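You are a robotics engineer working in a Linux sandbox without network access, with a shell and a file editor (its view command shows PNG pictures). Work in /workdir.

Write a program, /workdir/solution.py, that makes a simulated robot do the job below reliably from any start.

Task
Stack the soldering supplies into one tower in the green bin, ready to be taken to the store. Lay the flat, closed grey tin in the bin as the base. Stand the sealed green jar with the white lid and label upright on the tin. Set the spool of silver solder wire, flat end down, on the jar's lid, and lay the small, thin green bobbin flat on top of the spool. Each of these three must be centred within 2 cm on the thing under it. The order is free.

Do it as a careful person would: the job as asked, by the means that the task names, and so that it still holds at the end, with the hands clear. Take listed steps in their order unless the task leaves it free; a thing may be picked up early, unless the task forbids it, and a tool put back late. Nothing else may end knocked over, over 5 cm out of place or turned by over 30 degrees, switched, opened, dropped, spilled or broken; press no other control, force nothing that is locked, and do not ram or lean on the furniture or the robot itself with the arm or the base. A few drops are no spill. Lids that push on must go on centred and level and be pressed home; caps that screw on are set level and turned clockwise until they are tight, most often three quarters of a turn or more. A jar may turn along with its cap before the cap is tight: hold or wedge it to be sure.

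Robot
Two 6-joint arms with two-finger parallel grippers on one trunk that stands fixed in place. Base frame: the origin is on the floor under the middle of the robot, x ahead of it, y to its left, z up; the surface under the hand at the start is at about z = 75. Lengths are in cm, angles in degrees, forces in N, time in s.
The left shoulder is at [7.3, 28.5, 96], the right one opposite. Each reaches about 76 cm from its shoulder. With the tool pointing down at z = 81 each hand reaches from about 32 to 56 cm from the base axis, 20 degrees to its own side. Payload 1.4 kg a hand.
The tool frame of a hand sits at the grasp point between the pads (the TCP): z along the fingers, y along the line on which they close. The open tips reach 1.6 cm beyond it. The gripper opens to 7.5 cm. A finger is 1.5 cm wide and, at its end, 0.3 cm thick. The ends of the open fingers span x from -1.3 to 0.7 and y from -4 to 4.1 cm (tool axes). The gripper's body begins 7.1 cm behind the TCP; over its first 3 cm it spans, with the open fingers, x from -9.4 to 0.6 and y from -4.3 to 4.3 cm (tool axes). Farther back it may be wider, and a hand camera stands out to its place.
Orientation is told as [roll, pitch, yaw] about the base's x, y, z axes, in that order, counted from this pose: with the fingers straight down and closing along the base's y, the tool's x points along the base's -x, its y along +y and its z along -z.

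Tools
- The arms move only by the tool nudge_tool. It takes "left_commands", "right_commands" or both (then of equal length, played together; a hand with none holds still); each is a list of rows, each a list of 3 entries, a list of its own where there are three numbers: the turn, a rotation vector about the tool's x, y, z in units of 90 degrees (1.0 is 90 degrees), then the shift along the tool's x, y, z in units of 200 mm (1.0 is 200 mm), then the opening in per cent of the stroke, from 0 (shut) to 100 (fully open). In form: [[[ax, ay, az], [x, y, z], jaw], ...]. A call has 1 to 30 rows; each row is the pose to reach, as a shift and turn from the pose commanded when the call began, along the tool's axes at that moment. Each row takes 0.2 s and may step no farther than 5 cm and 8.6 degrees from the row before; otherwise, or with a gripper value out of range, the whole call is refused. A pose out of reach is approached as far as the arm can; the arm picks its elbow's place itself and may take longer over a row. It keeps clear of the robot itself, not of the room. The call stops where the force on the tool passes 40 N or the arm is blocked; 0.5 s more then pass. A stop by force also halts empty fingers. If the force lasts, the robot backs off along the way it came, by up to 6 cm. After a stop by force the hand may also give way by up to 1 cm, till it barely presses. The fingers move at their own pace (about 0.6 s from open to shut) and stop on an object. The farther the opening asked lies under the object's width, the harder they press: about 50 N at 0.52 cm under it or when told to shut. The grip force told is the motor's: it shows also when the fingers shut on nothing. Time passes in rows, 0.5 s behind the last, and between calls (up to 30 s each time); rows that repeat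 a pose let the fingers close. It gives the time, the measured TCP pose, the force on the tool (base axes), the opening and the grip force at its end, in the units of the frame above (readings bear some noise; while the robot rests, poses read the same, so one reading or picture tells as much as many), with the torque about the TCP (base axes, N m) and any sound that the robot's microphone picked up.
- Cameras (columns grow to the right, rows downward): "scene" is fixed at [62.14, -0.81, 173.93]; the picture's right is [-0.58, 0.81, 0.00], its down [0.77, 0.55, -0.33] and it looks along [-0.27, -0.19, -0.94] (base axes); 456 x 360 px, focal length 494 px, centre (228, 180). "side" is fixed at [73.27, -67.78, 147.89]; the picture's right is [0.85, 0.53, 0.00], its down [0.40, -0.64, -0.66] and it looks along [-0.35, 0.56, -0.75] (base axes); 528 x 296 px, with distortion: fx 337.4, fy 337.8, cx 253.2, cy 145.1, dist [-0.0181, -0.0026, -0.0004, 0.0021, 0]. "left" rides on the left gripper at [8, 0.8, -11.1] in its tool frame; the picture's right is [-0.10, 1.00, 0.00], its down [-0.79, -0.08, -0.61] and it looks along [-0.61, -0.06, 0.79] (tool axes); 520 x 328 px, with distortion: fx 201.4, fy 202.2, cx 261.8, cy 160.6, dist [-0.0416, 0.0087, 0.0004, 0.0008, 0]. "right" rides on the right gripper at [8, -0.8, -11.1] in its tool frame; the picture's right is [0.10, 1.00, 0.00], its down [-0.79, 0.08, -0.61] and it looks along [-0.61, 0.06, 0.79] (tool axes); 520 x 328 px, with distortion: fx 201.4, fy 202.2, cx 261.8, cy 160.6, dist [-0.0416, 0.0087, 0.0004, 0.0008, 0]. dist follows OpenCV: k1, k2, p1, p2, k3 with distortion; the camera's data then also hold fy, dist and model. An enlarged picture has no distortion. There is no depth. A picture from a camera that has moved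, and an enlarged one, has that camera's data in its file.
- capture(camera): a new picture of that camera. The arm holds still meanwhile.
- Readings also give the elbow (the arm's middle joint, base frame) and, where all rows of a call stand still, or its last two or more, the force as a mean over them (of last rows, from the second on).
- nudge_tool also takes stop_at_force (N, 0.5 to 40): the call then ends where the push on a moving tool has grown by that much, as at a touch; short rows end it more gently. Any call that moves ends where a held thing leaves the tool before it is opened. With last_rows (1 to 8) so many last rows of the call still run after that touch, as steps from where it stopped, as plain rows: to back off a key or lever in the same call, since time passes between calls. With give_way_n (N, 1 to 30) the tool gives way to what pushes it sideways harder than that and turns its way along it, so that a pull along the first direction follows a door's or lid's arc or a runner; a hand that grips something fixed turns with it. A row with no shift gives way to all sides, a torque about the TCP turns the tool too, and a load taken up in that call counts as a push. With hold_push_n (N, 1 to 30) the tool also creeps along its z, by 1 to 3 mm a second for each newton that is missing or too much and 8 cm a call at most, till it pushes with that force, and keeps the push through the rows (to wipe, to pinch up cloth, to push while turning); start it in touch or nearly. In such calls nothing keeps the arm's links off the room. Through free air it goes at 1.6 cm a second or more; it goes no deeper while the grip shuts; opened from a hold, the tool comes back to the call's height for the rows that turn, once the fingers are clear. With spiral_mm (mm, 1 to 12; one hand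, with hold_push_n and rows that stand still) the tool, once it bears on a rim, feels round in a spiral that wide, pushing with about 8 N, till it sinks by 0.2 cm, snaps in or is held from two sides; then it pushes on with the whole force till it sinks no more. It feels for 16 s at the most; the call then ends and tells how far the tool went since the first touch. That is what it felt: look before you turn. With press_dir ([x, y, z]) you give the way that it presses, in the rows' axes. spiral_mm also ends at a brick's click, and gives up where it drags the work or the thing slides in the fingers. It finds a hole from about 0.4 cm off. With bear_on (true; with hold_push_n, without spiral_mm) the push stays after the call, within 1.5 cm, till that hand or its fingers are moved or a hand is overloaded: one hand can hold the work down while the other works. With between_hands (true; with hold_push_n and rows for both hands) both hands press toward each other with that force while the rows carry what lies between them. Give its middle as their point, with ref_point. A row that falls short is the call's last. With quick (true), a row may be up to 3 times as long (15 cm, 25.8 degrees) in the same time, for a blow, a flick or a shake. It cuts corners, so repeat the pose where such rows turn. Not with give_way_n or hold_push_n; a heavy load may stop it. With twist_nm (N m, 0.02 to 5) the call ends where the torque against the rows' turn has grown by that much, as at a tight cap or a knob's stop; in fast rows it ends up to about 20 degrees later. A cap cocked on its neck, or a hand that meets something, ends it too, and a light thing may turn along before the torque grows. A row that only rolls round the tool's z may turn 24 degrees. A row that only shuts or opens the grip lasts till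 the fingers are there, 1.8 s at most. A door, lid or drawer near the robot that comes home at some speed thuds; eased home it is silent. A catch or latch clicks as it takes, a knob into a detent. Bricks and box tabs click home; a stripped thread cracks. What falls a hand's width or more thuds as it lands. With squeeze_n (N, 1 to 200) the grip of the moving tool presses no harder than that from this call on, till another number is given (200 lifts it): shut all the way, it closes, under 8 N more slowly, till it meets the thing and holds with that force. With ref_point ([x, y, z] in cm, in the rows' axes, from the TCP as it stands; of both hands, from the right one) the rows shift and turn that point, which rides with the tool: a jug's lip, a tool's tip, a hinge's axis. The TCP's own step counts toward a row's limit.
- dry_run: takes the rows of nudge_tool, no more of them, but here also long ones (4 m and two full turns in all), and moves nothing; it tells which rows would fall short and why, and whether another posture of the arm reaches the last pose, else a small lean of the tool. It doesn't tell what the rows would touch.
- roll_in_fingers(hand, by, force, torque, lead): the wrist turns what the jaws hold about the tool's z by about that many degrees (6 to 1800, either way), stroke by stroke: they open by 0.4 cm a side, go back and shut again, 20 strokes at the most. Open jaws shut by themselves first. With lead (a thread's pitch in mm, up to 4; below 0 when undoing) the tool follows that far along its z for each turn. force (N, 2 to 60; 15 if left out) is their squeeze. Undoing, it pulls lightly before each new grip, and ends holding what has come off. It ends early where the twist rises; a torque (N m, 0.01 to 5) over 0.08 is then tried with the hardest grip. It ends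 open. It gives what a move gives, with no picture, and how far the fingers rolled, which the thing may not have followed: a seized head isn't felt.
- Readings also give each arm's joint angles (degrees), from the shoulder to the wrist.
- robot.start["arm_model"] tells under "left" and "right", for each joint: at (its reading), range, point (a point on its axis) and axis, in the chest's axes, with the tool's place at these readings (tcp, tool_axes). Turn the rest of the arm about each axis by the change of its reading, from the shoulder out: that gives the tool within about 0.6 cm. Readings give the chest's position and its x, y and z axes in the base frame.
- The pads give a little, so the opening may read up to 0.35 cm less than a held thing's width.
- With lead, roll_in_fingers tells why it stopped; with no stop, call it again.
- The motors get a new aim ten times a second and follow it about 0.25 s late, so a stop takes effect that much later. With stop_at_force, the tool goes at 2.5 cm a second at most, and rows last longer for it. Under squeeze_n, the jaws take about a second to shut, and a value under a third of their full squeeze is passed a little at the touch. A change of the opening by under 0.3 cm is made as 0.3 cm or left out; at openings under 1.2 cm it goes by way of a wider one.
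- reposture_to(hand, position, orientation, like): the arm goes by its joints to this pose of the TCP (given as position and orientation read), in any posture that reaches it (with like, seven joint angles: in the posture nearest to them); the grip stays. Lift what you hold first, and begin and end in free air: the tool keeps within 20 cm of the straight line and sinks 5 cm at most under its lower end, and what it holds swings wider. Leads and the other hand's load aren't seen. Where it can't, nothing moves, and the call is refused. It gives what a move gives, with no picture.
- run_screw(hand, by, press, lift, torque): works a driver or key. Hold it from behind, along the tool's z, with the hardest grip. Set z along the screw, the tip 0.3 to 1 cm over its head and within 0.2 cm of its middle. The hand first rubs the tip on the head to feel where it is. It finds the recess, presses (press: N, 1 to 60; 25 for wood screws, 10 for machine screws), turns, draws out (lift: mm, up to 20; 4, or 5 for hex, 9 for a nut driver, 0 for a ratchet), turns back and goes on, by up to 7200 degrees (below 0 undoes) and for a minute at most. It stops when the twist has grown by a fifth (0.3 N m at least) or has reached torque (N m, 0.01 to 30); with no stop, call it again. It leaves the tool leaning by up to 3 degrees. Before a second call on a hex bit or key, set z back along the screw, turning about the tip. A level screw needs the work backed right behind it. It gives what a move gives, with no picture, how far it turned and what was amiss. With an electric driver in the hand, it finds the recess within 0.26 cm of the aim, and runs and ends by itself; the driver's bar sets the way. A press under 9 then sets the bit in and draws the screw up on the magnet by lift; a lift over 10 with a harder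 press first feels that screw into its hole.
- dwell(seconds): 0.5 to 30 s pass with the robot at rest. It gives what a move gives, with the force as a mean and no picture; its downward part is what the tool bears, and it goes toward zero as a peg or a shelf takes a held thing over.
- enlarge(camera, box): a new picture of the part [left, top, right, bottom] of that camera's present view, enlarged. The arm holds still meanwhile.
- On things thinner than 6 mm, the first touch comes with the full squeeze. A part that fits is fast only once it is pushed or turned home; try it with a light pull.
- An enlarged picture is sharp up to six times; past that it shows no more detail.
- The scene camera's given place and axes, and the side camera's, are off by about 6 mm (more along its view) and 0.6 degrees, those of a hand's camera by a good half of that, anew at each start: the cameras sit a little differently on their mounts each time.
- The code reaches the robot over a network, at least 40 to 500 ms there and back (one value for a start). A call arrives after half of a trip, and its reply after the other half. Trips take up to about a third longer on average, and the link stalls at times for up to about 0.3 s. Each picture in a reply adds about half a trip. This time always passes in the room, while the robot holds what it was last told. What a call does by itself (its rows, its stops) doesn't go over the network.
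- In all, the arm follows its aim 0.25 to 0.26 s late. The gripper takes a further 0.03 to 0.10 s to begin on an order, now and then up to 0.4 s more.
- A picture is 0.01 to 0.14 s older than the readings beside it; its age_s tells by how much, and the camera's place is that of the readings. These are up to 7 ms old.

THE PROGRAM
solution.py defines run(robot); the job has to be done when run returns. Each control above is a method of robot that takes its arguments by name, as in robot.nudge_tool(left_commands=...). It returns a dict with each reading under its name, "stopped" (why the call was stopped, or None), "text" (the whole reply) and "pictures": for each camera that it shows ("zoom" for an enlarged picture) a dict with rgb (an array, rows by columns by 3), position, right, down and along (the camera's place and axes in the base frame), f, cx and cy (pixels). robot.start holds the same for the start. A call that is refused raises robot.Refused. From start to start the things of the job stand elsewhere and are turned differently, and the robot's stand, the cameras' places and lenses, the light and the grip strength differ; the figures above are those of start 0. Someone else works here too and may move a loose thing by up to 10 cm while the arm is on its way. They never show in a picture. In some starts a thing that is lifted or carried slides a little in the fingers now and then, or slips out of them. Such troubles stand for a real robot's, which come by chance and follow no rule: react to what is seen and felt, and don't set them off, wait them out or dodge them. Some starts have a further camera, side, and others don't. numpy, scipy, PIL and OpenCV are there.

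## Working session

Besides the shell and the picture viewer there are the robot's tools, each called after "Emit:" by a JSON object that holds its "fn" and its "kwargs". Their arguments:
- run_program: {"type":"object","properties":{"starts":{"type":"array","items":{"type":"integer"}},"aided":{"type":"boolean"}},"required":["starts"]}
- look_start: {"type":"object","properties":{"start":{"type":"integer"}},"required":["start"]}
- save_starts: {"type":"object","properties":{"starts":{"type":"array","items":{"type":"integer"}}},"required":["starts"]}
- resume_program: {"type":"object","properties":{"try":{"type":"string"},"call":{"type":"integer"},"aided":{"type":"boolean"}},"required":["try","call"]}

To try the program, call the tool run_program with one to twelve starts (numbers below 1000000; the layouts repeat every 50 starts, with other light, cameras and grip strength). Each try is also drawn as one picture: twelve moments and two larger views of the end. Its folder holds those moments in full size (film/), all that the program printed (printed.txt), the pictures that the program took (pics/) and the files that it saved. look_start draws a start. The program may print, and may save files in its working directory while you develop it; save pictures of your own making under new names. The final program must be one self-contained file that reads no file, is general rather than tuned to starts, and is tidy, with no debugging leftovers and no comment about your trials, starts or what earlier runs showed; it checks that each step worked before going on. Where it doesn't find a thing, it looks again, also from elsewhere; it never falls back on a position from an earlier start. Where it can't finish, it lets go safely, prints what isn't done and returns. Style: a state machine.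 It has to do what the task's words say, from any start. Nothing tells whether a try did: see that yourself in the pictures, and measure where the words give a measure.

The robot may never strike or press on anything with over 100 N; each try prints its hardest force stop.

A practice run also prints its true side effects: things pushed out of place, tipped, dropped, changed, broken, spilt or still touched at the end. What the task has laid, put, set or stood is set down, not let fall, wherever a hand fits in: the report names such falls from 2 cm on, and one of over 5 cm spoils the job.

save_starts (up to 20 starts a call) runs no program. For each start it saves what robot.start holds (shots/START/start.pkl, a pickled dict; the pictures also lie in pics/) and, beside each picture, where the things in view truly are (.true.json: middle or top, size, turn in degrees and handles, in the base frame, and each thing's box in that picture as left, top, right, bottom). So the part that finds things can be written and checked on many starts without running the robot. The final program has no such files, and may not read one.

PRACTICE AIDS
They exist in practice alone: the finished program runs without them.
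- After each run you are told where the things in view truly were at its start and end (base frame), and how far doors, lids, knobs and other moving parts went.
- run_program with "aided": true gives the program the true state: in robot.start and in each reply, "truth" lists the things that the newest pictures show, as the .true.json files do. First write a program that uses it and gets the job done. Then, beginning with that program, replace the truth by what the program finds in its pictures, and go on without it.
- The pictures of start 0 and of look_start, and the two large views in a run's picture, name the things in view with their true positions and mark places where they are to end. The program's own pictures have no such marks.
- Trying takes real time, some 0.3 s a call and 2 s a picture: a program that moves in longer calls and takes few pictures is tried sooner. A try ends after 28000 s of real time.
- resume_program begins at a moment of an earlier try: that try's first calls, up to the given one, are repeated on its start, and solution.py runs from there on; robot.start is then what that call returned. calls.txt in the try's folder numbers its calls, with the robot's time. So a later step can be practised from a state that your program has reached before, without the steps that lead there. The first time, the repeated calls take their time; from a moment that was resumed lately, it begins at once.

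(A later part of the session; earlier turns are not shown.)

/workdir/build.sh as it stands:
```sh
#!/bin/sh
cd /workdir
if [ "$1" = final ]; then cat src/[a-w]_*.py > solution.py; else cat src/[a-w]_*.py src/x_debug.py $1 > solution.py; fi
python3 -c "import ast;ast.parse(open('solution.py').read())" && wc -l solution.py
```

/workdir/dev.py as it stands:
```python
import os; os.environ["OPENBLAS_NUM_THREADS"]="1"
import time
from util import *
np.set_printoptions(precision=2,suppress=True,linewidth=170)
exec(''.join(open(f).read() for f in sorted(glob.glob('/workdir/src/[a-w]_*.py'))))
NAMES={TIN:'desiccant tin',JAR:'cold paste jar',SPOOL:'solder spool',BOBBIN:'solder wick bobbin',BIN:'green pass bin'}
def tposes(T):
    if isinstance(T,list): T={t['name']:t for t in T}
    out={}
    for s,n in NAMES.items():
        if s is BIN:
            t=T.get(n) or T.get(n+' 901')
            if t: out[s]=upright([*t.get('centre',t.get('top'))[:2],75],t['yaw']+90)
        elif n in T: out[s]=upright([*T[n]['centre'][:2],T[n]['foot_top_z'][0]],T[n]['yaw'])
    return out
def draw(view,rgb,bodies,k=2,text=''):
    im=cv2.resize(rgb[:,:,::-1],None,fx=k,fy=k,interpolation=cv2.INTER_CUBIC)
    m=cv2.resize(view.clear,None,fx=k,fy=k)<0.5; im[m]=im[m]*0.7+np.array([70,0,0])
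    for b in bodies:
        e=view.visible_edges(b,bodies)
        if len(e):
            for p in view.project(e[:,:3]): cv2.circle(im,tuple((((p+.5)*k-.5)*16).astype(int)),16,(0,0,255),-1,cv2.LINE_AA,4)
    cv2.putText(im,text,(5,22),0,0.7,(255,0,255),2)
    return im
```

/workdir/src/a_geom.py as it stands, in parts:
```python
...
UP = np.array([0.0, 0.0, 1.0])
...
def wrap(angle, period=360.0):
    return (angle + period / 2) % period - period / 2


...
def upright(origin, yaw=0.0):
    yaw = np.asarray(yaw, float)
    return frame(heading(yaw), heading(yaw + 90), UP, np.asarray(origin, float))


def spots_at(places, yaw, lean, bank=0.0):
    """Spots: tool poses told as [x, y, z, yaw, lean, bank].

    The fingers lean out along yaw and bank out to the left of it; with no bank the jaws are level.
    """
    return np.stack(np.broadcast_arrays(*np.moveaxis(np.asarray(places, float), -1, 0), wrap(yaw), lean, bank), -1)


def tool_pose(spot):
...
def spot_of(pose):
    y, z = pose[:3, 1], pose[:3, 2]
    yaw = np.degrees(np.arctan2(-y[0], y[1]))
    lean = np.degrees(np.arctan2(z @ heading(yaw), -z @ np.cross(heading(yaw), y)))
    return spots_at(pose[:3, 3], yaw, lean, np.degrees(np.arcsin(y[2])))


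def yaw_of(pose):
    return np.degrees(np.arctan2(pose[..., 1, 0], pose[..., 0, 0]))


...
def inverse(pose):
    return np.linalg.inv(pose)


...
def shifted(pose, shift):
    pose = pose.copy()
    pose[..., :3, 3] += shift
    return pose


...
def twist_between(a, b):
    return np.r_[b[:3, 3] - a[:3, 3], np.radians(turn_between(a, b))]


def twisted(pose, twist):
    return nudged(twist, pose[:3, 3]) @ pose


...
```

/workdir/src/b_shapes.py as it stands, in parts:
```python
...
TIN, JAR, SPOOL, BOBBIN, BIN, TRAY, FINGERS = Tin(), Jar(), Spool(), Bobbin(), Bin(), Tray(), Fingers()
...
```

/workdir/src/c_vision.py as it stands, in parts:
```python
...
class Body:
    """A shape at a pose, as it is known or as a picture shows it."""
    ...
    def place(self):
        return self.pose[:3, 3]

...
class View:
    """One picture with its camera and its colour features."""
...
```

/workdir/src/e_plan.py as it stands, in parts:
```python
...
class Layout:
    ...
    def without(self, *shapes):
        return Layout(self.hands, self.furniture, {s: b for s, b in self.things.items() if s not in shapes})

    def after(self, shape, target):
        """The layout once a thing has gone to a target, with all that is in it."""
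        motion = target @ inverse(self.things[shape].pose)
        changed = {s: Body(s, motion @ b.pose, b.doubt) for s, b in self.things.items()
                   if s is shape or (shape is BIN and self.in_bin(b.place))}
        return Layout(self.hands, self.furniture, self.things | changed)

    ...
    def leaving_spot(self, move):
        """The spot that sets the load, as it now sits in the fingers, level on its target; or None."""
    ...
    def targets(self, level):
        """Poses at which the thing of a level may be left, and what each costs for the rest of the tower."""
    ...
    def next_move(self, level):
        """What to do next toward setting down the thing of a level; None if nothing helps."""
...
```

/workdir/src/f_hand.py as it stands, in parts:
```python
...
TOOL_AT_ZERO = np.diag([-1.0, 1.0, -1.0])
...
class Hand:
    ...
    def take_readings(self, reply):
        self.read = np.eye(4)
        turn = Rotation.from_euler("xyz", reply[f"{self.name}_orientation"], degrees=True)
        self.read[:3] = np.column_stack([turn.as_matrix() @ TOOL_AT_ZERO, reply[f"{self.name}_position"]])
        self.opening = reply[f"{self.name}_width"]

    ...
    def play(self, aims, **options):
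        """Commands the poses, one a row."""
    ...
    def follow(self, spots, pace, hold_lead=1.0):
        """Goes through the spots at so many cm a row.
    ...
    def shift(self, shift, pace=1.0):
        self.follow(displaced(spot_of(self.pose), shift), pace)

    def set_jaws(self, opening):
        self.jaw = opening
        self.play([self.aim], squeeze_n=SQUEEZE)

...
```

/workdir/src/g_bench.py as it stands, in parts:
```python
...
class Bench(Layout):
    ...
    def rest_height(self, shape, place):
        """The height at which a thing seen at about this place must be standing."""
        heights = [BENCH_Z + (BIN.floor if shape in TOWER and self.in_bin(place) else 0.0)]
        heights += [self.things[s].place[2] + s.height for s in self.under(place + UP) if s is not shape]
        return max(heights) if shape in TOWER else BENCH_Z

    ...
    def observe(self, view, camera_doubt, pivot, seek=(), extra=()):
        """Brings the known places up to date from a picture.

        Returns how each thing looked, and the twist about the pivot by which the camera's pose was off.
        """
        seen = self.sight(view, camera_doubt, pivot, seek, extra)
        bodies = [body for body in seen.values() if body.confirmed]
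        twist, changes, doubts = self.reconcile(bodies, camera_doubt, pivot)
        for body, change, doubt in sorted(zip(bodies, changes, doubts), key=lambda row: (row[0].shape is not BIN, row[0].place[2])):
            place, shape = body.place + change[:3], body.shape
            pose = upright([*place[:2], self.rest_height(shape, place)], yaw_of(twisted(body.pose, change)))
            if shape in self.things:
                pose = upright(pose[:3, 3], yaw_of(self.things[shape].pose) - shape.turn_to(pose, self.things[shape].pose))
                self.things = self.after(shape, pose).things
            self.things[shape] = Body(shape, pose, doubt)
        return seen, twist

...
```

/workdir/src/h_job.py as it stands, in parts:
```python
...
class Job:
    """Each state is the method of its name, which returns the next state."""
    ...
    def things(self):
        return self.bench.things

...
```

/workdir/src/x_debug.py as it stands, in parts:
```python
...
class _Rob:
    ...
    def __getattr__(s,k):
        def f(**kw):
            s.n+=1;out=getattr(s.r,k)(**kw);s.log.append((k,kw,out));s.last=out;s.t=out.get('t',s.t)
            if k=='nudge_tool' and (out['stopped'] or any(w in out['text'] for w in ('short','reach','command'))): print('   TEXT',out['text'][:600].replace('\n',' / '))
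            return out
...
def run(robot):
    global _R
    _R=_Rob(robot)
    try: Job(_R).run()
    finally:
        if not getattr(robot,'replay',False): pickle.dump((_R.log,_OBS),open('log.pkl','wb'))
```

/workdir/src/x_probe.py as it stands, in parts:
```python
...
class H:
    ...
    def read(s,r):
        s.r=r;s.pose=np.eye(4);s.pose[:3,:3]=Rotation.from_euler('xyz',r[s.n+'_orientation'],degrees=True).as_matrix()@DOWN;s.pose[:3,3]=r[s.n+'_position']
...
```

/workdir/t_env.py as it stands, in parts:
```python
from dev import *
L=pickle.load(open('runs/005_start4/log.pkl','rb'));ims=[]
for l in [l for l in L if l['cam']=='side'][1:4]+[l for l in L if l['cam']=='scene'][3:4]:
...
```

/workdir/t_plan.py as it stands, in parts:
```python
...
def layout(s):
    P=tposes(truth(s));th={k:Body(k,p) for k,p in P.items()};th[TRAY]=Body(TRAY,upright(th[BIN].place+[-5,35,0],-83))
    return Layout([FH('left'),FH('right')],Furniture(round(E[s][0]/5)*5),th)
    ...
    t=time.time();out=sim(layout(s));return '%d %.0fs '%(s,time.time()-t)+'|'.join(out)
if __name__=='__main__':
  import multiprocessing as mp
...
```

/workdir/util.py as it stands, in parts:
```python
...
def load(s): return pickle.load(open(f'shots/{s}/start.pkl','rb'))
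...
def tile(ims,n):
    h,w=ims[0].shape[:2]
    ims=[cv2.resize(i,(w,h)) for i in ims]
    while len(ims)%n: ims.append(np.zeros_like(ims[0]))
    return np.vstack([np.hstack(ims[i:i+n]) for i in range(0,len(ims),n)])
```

```bash
cd /workdir; wc runs/009_start0/printed.txt; cut -c1-250 runs/009_start0/printed.txt | head -60
```

```text
   70  2129 12547 runs/009_start0/printed.txt
  #1 r to(2) [ 26. -50.  95. -35.   5.   0.] err [-0.2  0.1 -0. ] 0.7 lead [ 0.2 -0.1  0. ] [ 0.2 -0.6  0.1]
  #2 l to(1) [26. 50. 95. 35.  5.  0.] err [-0.3 -0.3  0.1] 0.2 lead [ 0.3  0.3 -0.1] [-0.2 -0.1 -0. ]
  #3 look [-0.  -0.  -0.6] [ 0.2 -0.1 -0. ] bin m0.90 s1.0 | tin m0.92 s1.0 e+1.4,-1.0 | jar m0.86 s1.0 e+1.0,-1.1 | spo m0.79 s1.0 e+0.6,-1.0 | bob m0.96 s1.0 e+1.3,-1.0
  #4 look [ 0.4 -0.5  0.1] [ 0.4 -0.3  0. ] bin m0.65 s1.0 | tin m0.90 s1.0 e+1.0,-0.3 | jar m0.65 s1.0 e+1.0,-0.4 | bob m0.95 s1.0 e+1.0,-0.3 | spo m0.80 s1.0 e+0.9,-0.3 | tra m1.00 s1.0
  #5 l to(1) [ 35.1  -4.3  92.  -49.8  12.    0. ] err [0.1 0.2 0.4] 0.6 lead [-0.1 -0.2 -0.4] [ 0.1  0.5 -0.3]
  #6 look [-0.2  0.5  0.1] [3.  1.8 0.2] bin m0.86 s0.6 e+0.1,-2.5 | tin? m0.38 s1.0 e+1.0,-0.3 | jar m0.79 s0.7 e-0.2,-1.8 | bob? m0.77 s0.2 e+1.0,-0.3 | tra? m0.55 s0.3
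  #7 l to(1) [26. 50. 95. 35.  5.  0.] err [-0.1 -0.   0.3] 0.3 lead [ 0.1  0.  -0.3] [-0.2  0.   0.2]
  #8 r to(1) [ 33.9 -21.7  92.   16.5  12.    0. ] err [-0.2 -0.2 -0.1] 0.5 lead [0.2 0.2 0.1] [-0.3 -0.4  0.2]
  #9 look [-0.1  0.   0.1] [-1.1  1.2 -1.7] bin m0.72 s0.8 e+0.4,-1.8 | tin m0.90 s0.8 e+0.9,-0.6 | jar m0.72 s1.0 e+0.4,-0.1 | bob m0.82 s0.2 e+0.6,-0.2 | spo m0.92 s1.0 e+0.6,-0.7 | tra m0.89 s0.6
[survey -> CHOOSE] t=22 cpu=2 front 25.5 bin[ 55.4 -15.3  75. ] tin[ 55.  -37.7  75. ] jar[ 37.4 -15.6  75. ] bob[ 49.7 -27.6  75. ] spo[34.4  7.7 75. ] tra[50.9 19.3 75. ] mounts [[8.0, 1.03, -10.12], [7.71, -0.57, -10.99]]
right hand, tin: set it on the tower
[choose -> APPROACH] t=22 cpu=2 cost 3.0 take [ 55. -38.  77.  65.  20.   0.] leave [ 55. -15.  77.   3.  20.   0.]
  #10 r to(1) [ 50.9 -37.4  85.   65.4  20.    0. ] err [0.  0.  0.4] 0.8 lead [ 0.  -0.  -0.4] [0.5 0.4 0.4]
  #11 look [ 0.6 -0.6  0.2] [1.4 0.4 0.6] bin m0.97 s0.3 e+0.5,-0.4 | tin m0.89 s1.0 e+0.5,-0.5 | jar m0.76 s1.0 e+0.4,+0.1 | bob m0.97 s0.9 e+0.5,-0.4 | spo m0.91 s0.2 e+0.6,-0.7
  #12 r to(1) [ 54.4 -37.9  80.1  65.4  20.    0. ] err [ 0.  -0.   0.4] 0.3 lead [-0.   0.  -0.4] [-0.2  0.1 -0.2]
  #13 r to(1) [ 54.4 -37.9  78.8  65.4  20.    0. ] err [ 0.4 -0.1  0.5] 0.8 lead [-0.4  0.1 -0.9] [-0.3  0.9 -0.3]
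  #14 look [ 0.  -0.1 -0.1] [ 0.1 -0.   0. ] bin? m1.00 s0.1 e+0.5,-0.4 | tin m0.92 s1.0 e+0.5,-0.4 | jar m0.83 s1.0 e+0.3,+0.1 | bob m0.88 s0.2 e+0.5,-0.3 | spo m0.63 s0.3 e+0.7,-0.8
  #15 r to(1) [ 54.4 -37.8  78.4  65.5  20.    0. ] err [ 0.1  0.1 -0.2] 0.2 lead [-0.5  0.  -0.8] [-0.2  1.1 -0.2]
  #16 r to(1) [ 54.4 -37.8  77.3  65.5  20.    0. ] err [0.  0.  0.1] 0.2 lead [-0.5  0.  -0.8] [-0.2  1.1 -0.1]
  #17 r to(1) [ 54.4 -37.8  76.7  65.5  20.    0. ] err [-0.2  0.1  0.1] 0.3 lead [-0.3 -0.  -1. ] [-0.1  0.9  0.1]
  #18 jaws 0.0 -> 5.41 F38.0 z76.86
  #19 r to(1) [ 54.3 -37.8  81.1  65.3  19.9   0.1] err [-0.8  0.2 -2. ] 2.4 lead [ 0.4 -0.2  1.1] [-0.5 -1.4  0.1]
CARRY: no room to set the tin down
  #22 r to(1) [ 53.5 -37.7  82.   65.4  19.2   2.4] err [-0.1  0.1 -0.1] 0.1 lead [ 0.4 -0.2  1.2] [-0.5 -1.5  0. ]
CARRY: no room to set the tin down
  #25 r to(1) [ 53.5 -37.6  84.9  65.4  19.2   2.5] err [ 0.1 -0.1 -0.1] 0.1 lead [ 0.3 -0.2  1.3] [-0.5 -1.6  0.1]
CARRY: no room to set the tin down
  #28 r to(1) [ 53.6 -37.7  87.9  65.3  19.2   2.5] err [0.2 0.  0.1] 0.3 lead [ 0.1 -0.2  1.1] [-0.5 -1.2  0.1]
CARRY: no room to set the tin down
  #31 r to(1) [ 53.8 -37.7  91.   65.3  19.3   2.2] err [ 0.  -0.   0.2] 0.4 lead [ 0.1 -0.1  0.8] [-0.3 -0.9  0.2]
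CARRY: no room to set the tin down
  #34 r to(1) [ 53.8 -37.7  94.3  65.3  19.3   2. ] err [0.  0.1 0.9] 1.1 lead [ 0.1 -0.2 -0.1] [-0.2  0.1  0.1]
CARRY: no room to set the tin down
   TEXT t: 67.3 / left_position: [26.49, 51.5, 95.07] / left_orientation: [0.2, -8.6, 34.6] / left_wrist_force: [-2.7, -3.2, -0.8] / left_moment: [0.06, -0.03, 0.0] / left_width: 7.49 / left_finger_force: 0.1 / left_joint angles: [-45.6, 7.3, 0.0, 10
  #37 r to(1) [ 53.9 -37.7  98.3  65.3  19.7   0.8] err [ 0.8 -0.2 -2. ] 2.1 lead [-0.8  0.   1.8] [0.1 2.3 0.2]
CARRY: no room to set the tin down
   TEXT t: 72.0 / left_position: [26.49, 51.5, 95.07] / left_orientation: [0.2, -8.6, 34.6] / left_wrist_force: [-1.8, -2.4, -1.8] / left_moment: [0.06, 0.03, 0.0] / left_width: 7.49 / left_finger_force: 0.0 / left_joint angles: [-45.6, 7.3, 0.0, 102
  #40 r to(1) [ 54.7 -37.9  99.3  65.2  20.2  -1.2] err [ 0.1  0.1 -2.8] 0.2 lead [-0.9 -0.   4.6] [0.2 2.5 0.1]
CARRY: no room to set the tin down
   TEXT t: 76.3 / left_position: [26.49, 51.5, 95.07] / left_orientation: [0.2, -8.6, 34.6] / left_wrist_force: [-2.0, -2.7, -1.2] / left_moment: [0.05, 0.01, 0.02] / left_width: 7.49 / left_finger_force: 0.1 / left_joint angles: [-45.6, 7.3, 0.0, 10
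  #43 r to(1) [ 54.8 -37.8  99.5  65.4  20.2  -1.4] err [-0.1 -0.  -2.9] 0.1 lead [-0.8  0.   7.5] [0.2 2.5 0.2]
CARRY: no room to set the tin down
   TEXT t: 80.9 / left_position: [26.49, 51.5, 95.07] / left_orientation: [0.2, -8.6, 34.6] / left_wrist_force: [-2.1, -2.7, -1.5] / left_moment: [0.05, 0.0, 0.01] / left_width: 7.49 / left_finger_force: 0.0 / left_joint angles: [-45.6, 7.3, 0.0, 102
  #46 r to(1) [ 54.6 -37.9  99.6  65.3  20.2  -1.3] err [-0.3  0.1 -2.7] 0.2 lead [-0.5 -0.  10.2] [0.4 2.3 0.1]
CARRY: no room to set the tin down
   TEXT t: 85.5 / left_position: [26.49, 51.5, 95.07] / left_orientation: [0.2, -8.6, 34.6] / left_wrist_force: [-2.4, -3.0, -1.1] / left_moment: [0.04, 0.03, 0.07] / left_width: 7.49 / left_finger_force: 0.0 / left_joint angles: [-45.6, 7.3, 0.0, 10
  #49 r to(1) [ 54.4 -37.8  99.9  65.3  20.   -1.3] err [-0.2 -0.1 -2.6] 0.3 lead [-0.4  0.  12.8] [0.4 2.6 0.2]
CARRY: no room to set the tin down
   TEXT t: 89.8 / left_position: [26.49, 51.5, 95.07] / left_orientation: [0.2, -8.6, 34.6] / left_wrist_force: [-1.7, -3.2, -1.4] / left_moment: [0.01, -0.05, 0.02] / left_width: 7.49 / left_finger_force: 0.1 / left_joint angles: [-45.6, 7.3, 0.0, 1
  #52 r to(1) [ 54.2 -37.9 100.2  65.2  20.1  -1.6] err [-0.3  0.1 -2.5] 0.2 lead [-0.1 -0.  15.4] [0.4 2.7 0.4]
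CARRY: no room to set the tin down
   TEXT t: 94.3 / left_position: [26.49, 51.5, 95.07] / left_orientation: [0.2, -8.6, 34.6] / left_wrist_force: [-3.0, -3.2, -2.0] / left_moment: [0.04, -0.01, 0.02] / left_width: 7.49 / left_finger_force: 0.2 / left_joint angles: [-45.6, 7.3, 0.0, 1
  #55 r to(1) [ 53.9 -37.8 100.7  65.1  20.1  -1.7] err [ 0.3  0.  -2.5] 1.1 lead [-0.4 -0.1 17.8] [0.5 3.8 0.3]
CARRY: no room to set the tin down
   TEXT t: 98.9 / left_position: [26.49, 51.5, 95.07] / left_orientation: [0.2, -8.6, 34.6] / left_wrist_force: [-2.2, -1.8, -1.5] / left_moment: [0.07, -0.02, 0.04] / left_width: 7.49 / left_finger_force: 0.1 / left_joint angles: [-45.6, 7.3, 0.0, 1
  #58 r to(1) [ 54.2 -37.8 101.2  65.2  20.5  -2.7] err [-0.6  0.1 -2.7] 0.6 lead [ 0.2 -0.2 20.5] [0.4 3.2 0.5]
CARRY: no room to set the tin down
   TEXT t: 103.3 / left_position: [26.49, 51.5, 95.07] / left_orientation: [0.2, -8.6, 34.6] / left_wrist_force: [-3.0, -2.6, -1.6] / left_moment: [0.01, -0.01, 0.04] / left_width: 7.49 / left_finger_force: 0.1 / left_joint angles: [-45.6, 7.3, 0.0, 
  #61 r to(1) [ 53.6 -37.6 101.5  64.9  20.3  -2.2] err [ 0.  -0.  -2.9] 0.2 lead [ 0.1 -0.1 23.4] [0.5 3.4 0.6]
CARRY: no room to set the tin down
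```

```bash
cd /workdir && cat > replay.py <<'EOF'
"""replay.py RUN [upto]: feeds logged replies to the current code"""
import sys,os; os.environ["OPENBLAS_NUM_THREADS"]="1"
import glob,pickle
from util import tile
exec(''.join(open(f).read() for f in sorted(glob.glob('/workdir/src/[a-w]_*.py'))+['/workdir/src/x_debug.py']))
class End(BaseException): pass
class Fake:
    replay=True
    class Refused(Exception): pass
    def __init__(s,run,upto=9999):
        s.log,s.obs=pickle.load(open(glob.glob('/workdir/runs/%03d_*'%int(run))[0]+'/log.pkl','rb'));s.start=s.log[0][2];s.i=0;s.upto=upto
    def __getattr__(s,k):
        def f(**kw):
            s.i+=1
            if s.i>=len(s.log) or s.i>s.upto or s.log[s.i][0]!=k: raise End(s.i,k)
            return s.log[s.i][2]
        return f
def replay(run,upto=9999,quiet=False):
    global _R
    import io,contextlib
    _R=_Rob(Fake(run,upto));j=Job(_R)
    with contextlib.redirect_stdout(io.StringIO() if quiet else sys.stdout):
        try: j.run()
        except End as e: print('END',e)
    return j
if __name__=='__main__': replay(*map(int,sys.argv[1:]))
EOF
cat > show.py <<'EOF'
"""show.py RUN call...: draws what was fitted"""
from dev import *
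import sys
log,obs=pickle.load(open(glob.glob('/workdir/runs/%03d_*'%int(sys.argv[1]))[0]+'/log.pkl','rb'))
S={s.name:s for s in globals().values() if isinstance(s,Shape) and hasattr(s,'name')}
ims=[]
for n in map(int,sys.argv[2:]):
    pic=list(log[n][2]['pictures'].values())[0];v=View(pic);B=[]
    for o in obs:
        if o[0]==n:
            v.pose=o[1];v.clear=np.unpackbits(o[2])[:v.clear.size].reshape(v.clear.shape).astype(np.float32);B=[Body(S[a],p) for a,p,c in o[3]]
    ims.append(draw(v,pic['rgb'],B,2 if len(sys.argv)<7 else 1.3,str(n)))
cv2.imwrite('pics/a.png',tile(ims,1 if len(ims)==1 else 2 if len(ims)<5 else 3))
EOF
python3 show.py 9 6 9 11 14
python3 - <<'EOF'
from replay import *
j=replay(9,19,True)
h=j.hands[1];print(h.grip,j.move.target,j.things[BIN].pose,j.move.leave)
print(Fake(9).log[37][2]['text'][-330:])
EOF
```

```text
Traceback (most recent call last):
  File "/workdir/show.py", line 4, in <module>
    log,obs=pickle.load(open(glob.glob('/workdir/runs/%03d_*'%int(sys.argv[1]))[0]+'/log.pkl','rb'))
                        ~~~~^^^^^^^^^^^^^^^^^^^^^^^^^^^^^^^^^^^^^^^^^^^^^^^^^^^^^^^^^^^^^^^^^^^^^^^
FileNotFoundError: [Errno 2] No such file or directory: '/workdir/runs/009_start0/log.pkl'
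Traceback (most recent call last):
  File "<stdin>", line 2, in <module>
  File "/workdir/replay.py", line 21, in replay
    _R=_Rob(Fake(run,upto));j=Job(_R)
            ~~~~^^^^^^^^^^
  File "/workdir/replay.py", line 11, in __init__
    s.log,s.obs=pickle.load(open(glob.glob('/workdir/runs/%03d_*'%int(run))[0]+'/log.pkl','rb'));s.start=s.log[0][2];s.i=0;s.upto=upto
                            ~~~~^^^^^^^^^^^^^^^^^^^^^^^^^^^^^^^^^^^^^^^^^^^^^^^^^^^^^^^^^^^^^^^
FileNotFoundError: [Errno 2] No such file or directory: '/workdir/runs/009_start0/log.pkl'
```

View /workdir/pics/a.png

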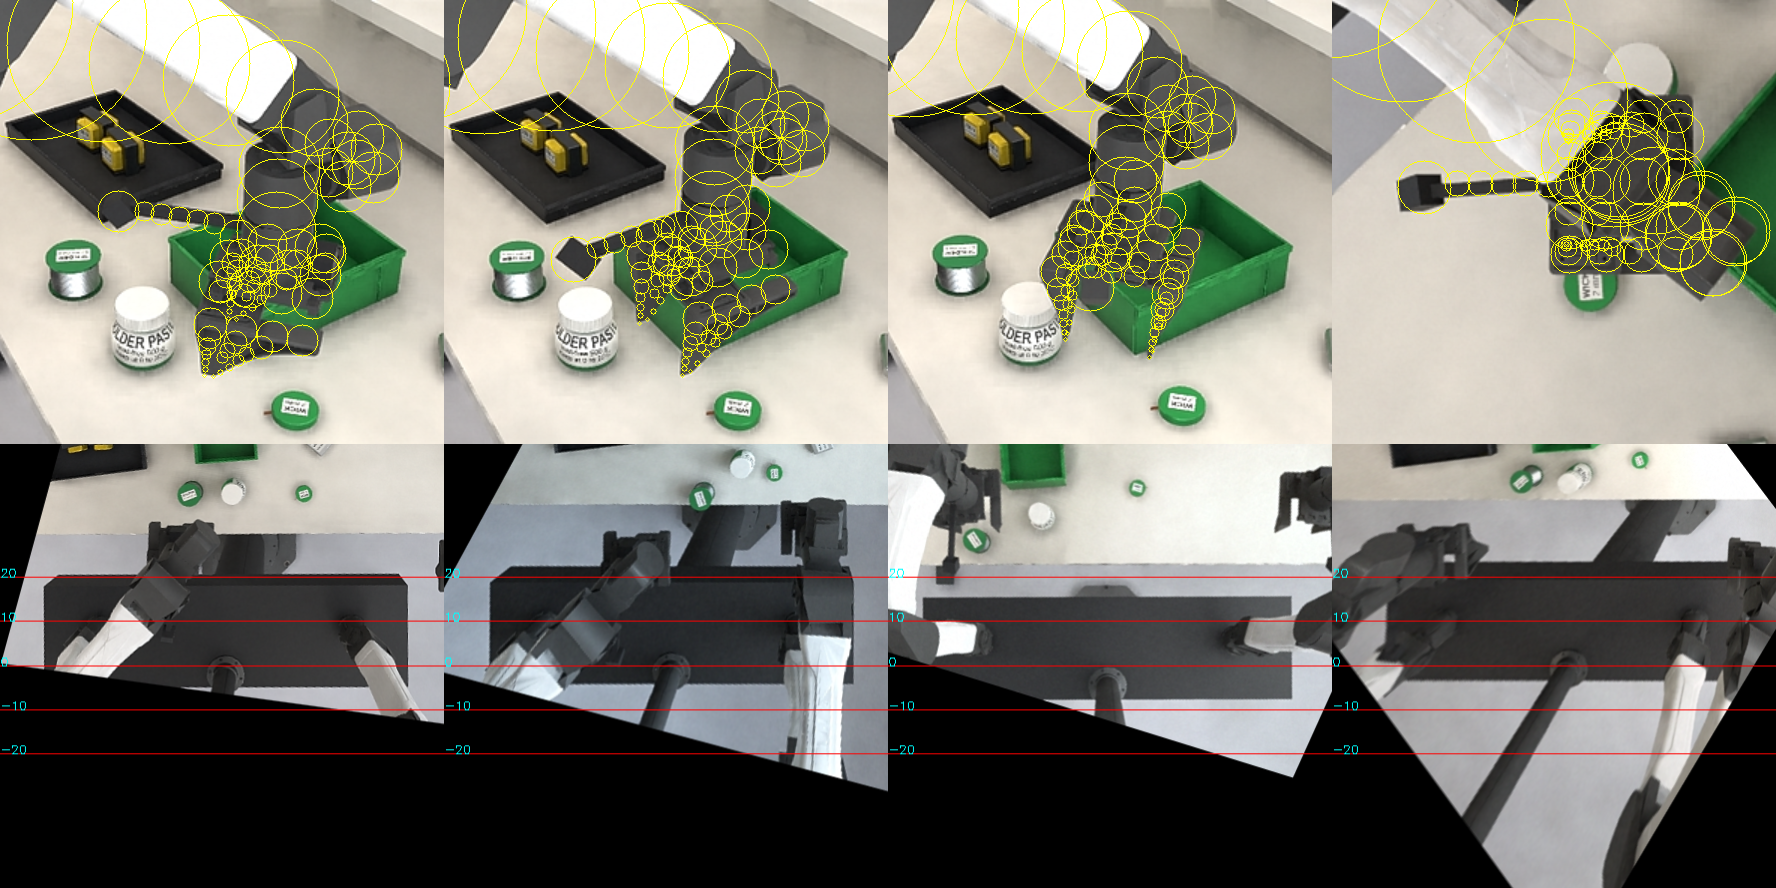

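```bash
cd /workdir && sed -i "s/if not getattr(robot,'replay',False): pickle/pickle/; s/out\['text'\]\[:600\]/out['text'].split('right_elbow')[-1][25:500]/" src/x_debug.py; grep -m1 -o "right hand out.*" runs/009_start0/printed.txt; python3 - <<'EOF'
from t_plan import *
L=layout(0);m=L.next_move(0);h=m.hand;h.grip=inverse(tool_pose(m.take))@upright(m.origin[:3,3],m.take[3]);print(m.take,m.leave,spot_of(inverse(h.grip)));print(L.without(TIN).leaving_spot(m))
h.grip=inverse(tool_pose(m.take))@m.origin;print(spot_of(inverse(h.grip)),L.without(TIN).leaving_spot(m))
print(L.targets(0)[0].shape,L.without(TIN).targets(0)[0].shape)
EOF
```

```text
right hand out of reach
[ 53.94 -37.46  76.73  66.    20.     0.  ] [ 53.07 -13.93  77.13  54.    20.     0.  ] [-0.39 -0.    1.73  0.   20.    0.  ]
[ 53.07 -13.93  77.13  54.    20.     0.  ]
[   0.39    0.      1.73 -180.     20.     -0.  ] [ 53.07 -13.93  77.13  54.    20.     0.  ]
(51, 4, 4) (51, 4, 4)
```

```bash
cd /workdir && python3 - <<'EOF'
s=open('src/g_bench.py').read()
old=s[s.index("        for body, change, doubt in sorted("):s.index("        return seen, twist")]
new='''        for body, change, doubt in zip(bodies, changes, doubts):
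            shape, pose = body.shape, twisted(body.pose, change)
            yaw = wrap(yaw_of(pose), shape.period or 360)
            pose = upright([*pose[:2, 3], self.rest_height(shape, pose[:3, 3])], yaw)
            if shape is BIN and BIN in self.things:
                self.things = self.after(BIN, pose).things
            self.things[shape] = Body(shape, pose, doubt)
'''
s=s.replace(old,new).replace('''        bodies = [body for body in seen.values() if body.confirmed]
''','''        bodies = sorted((body for body in seen.values() if body.confirmed), key=lambda b: (b.shape is not BIN, b.place[2]))
''')
open('src/g_bench.py','w').write(s)
EOF
cat > src/x_exp4.py <<'EOF'
MOST_TROUBLES=0
_fin=Job.finish
def fin(self):
    h=self.hands[1];r=self.robot
    def dr(): print('DRY',{k:v for k,v in r.dry_run(right_commands=[[[0,0,0],[0,0,0],100*h.jaw/7.5]]).items() if k!='truth'},'aim',h.aim[:3,3],'read',h.read[:3,3])
    dr()
    if h.load:
        h.shift(np.array([0,0,75.0-h.pose[2,3]]))
        h.set_jaws(7.5);print(_R.last['text'][-200:]);h.load=None
    h.shift(8*UP)
    h.follow(spots_at([50,-37,88],0,10),3,hold_lead=0)
    h.follow(spots_at([66,-37,92],0,10),3,hold_lead=0)
    h.play([shifted(h.aim,[-3*k,0,0]) for k in range(1,7)]);print('after oor',twist_between(h.read,h.aim))
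    o=Rotation.from_matrix(h.read[:3,:3]@TOOL_AT_ZERO).as_euler('xyz',degrees=True)
    out=r.reposture_to(hand='right',position=h.read[:3,3].tolist(),orientation=o.tolist(),like=_R.last['right_joint angles']);print(out['text'][-300:]);h.aim=h.read;h.take_readings(out)
    h.follow(spots_at([50,-37,88],0,10),3,hold_lead=0)
Job.finish=fin
EOF
./build.sh src/x_exp4.py
```

```text
1855 solution.py
```

Emit:
{"fn": "run_program", "kwargs": {"starts": [0], "aided": true}}

```text
start 0: the program crashed; ended at 166 s after 106 calls; force stops 0; side effects: none; picture: runs/010_start0/film.png
truly, at the start (base frame, cm): desiccant tin middle [54.1, -37.1, 75.7], turned -114.0 degrees; green pass bin 901 top [55.0, -13.5, 75.4], turned -86.0 degrees; cold paste jar middle [37.0, -15.5, 78.0], turned -30.0 degrees; solder spool middle [33.8, 8.4, 77.0], turned -107.0 degrees; solder wick bobbin middle [49.1, -27.4, 75.4], turned -14.0 degrees; lid middle [37.0, -15.5, 80.6], turned -30.0 degrees; small transformer middle [50.3, 18.1, 77.7], turned -88.0 degrees; black antistatic tray middle [50.0, 21.5, 76.2], turned -83.0 degrees; green pass bin middle [55.0, -13.5, 78.0], turned -86.0 degrees; small transformer middle [49.8, 25.0, 77.7], turned -79.0 degrees
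truly, at the end (base frame, cm): desiccant tin middle [53.4, -13.4, 76.1], turned -116.0 degrees; green pass bin 901 top [55.0, -13.5, 75.4], turned -86.0 degrees; cold paste jar middle [53.4, -14.0, 79.8], turned -36.0 degrees; solder spool middle [53.4, -14.2, 85.1], turned -143.0 degrees; solder wick bobbin middle [53.7, -14.2, 87.6], turned 77.0 degrees; lid middle [53.4, -14.0, 82.4], turned -36.0 degrees; green pass bin middle [55.0, -13.5, 78.0], turned -86.0 degrees; crystals box middle [81.0, -35.0, 108.5], turned -90.0 degrees; small transformer middle [49.8, 25.0, 77.7], turned -79.0 degrees; pin headers box middle [50.0, -75.0, 78.0], turned -60.0 degrees; black antistatic tray middle [50.0, 21.5, 76.2], turned -83.0 degrees; small transformer middle [50.3, 18.1, 77.7], turned -88.0 degrees
 m1.00 s0.5 | tin m0.74 s0.5 e+0.5,-0.4 | jar m0.79 s0.3 e+0.2,-0.2 | spo m0.63 s0.8 e+0.8,+0.6 | bob m0.66 s0.9 e+1.1,+1.6
  #102 look [0.5 0.2 0.1] [0.3 0.  0.2] bin m0.62 s0.9 | tra m0.82 s1.0 | tin m0.69 s0.4 e+0.5,+0.3 | jar? m0.46 s0.7 e+0.3,+0.7 | spo m0.73 s0.8 e+0.5,+0.5 | bob m0.97 s0.8 e+0.5,+0.5
[inspect -> FINISH] t=157 cpu=7 tin[ 53.9 -13.1  75.4]  jar[ 53.7 -13.3  76.8]  spo[ 53.9 -13.7  83.1]  bob[ 54.2 -13.7  87.1]
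DRY {'stopped': None, 'text': 'every row is in reach', 'every row is in reach': '', 'pictures': {}} aim [ 25.93 -50.99  94.9 ] read [ 25.86 -50.84  94.8 ]
  #104 r to(1) [ 25.9 -49.9 102.9 -35.1   5.2  -0.4] err [ 0.1 -0.   0.1] 0.1 lead [-0.  -0.1  0. ] [ 0.5 -0.1  0.1]
  #105 r to(1) [ 50. -37.  88.   0.  10.   0.] err [-0.2 -0.   0.3] 0.6 lead [ 0.2  0.  -0.3] [0.3 0.1 0.5]
   TEXT  / right hand out of reach, approached as far as the arm can: row 4 (row 4: the arm can't take that pose from this posture; short by 1.4 cm and 0.0 degrees) / right joints allow a turn about the tool's z of: [130.0, -110.0] / the right forearm leant on something, up to 10 N / chest position: [-0.01, 0.01, 96.0] / chest axes: [[1.0, 0.0, 0.0], [0.0, 1.0, 0.0], [0.0, 0.0, 1.0]] / stops so far: 1 / stopped in row 5 (right hand): the arm was blocked; the commanded pose is now the measured
Traceback (most recent call last):
  File "solution.py", line 1836, in run
    try: Job(_R).run()
         ~~~~~~~~~~~^^
  File "solution.py", line 1488, in run
    self.finish()
    ~~~~~~~~~~~^^
  File "solution.py", line 1850, in fin
    h.follow(spots_at([66,-37,92],0,10),3,hold_lead=0)
    ~~~~~~~~^^^^^^^^^^^^^^^^^^^^^^^^^^^^^^^^^^^^^^^^^^
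  File "solution.py", line 1802, in g
    out=f(self,*a,**k);post(self,out,*a,**k);return out
  File "solution.py", line 1292, in follow
    self.play([twisted(self.reading_for(pose), lead + change * time / marks[-1]) for pose, time in zip(path, times)])
    ~~~~~~~~~^^^^^^^^^^^^^^^^^^^^^^^^^^^^^^^^^^^^^^^^^^^^^^^^^^^^^^^^^^^^^^^^^^^^^^^^^^^^^^^^^^^^^^^^^^^^^^^^^^^^^^^^
  File "solution.py", line 1275, in play
    raise Trouble(f"the {self.name} arm stopped: {reply['stopped']}")
<run_path>.Trouble: the right arm stopped: stopped in row 5 (right hand): the arm was blocked; the commanded pose is now the measured one
```

```bash
cd /workdir; python3 show.py 10 6 9 11 14
python3 - <<'EOF'
from replay import *
j=replay(10,19,True)
h=j.hands[1];print(h.grip,j.move.target,j.things[BIN].pose,j.move.leave)
EOF
```

```text
[[ 0.94 -0.   -0.34  0.28]
 [-0.   -1.    0.    0.  ]
 [-0.34 -0.   -0.94  1.9 ]
 [ 0.    0.    0.    1.  ]] [[  0.44  -0.9    0.    53.81]
 [  0.9    0.44   0.   -14.  ]
 [  0.     0.     1.    75.4 ]
 [  0.     0.     0.     1.  ]] [[  1.    -0.07   0.    55.5 ]
 [  0.07   1.     0.   -13.87]
 [  0.     0.     1.    75.  ]
 [  0.     0.     0.     1.  ]] [ 53.2  -14.85  77.13  64.32  20.     0.  ]
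```

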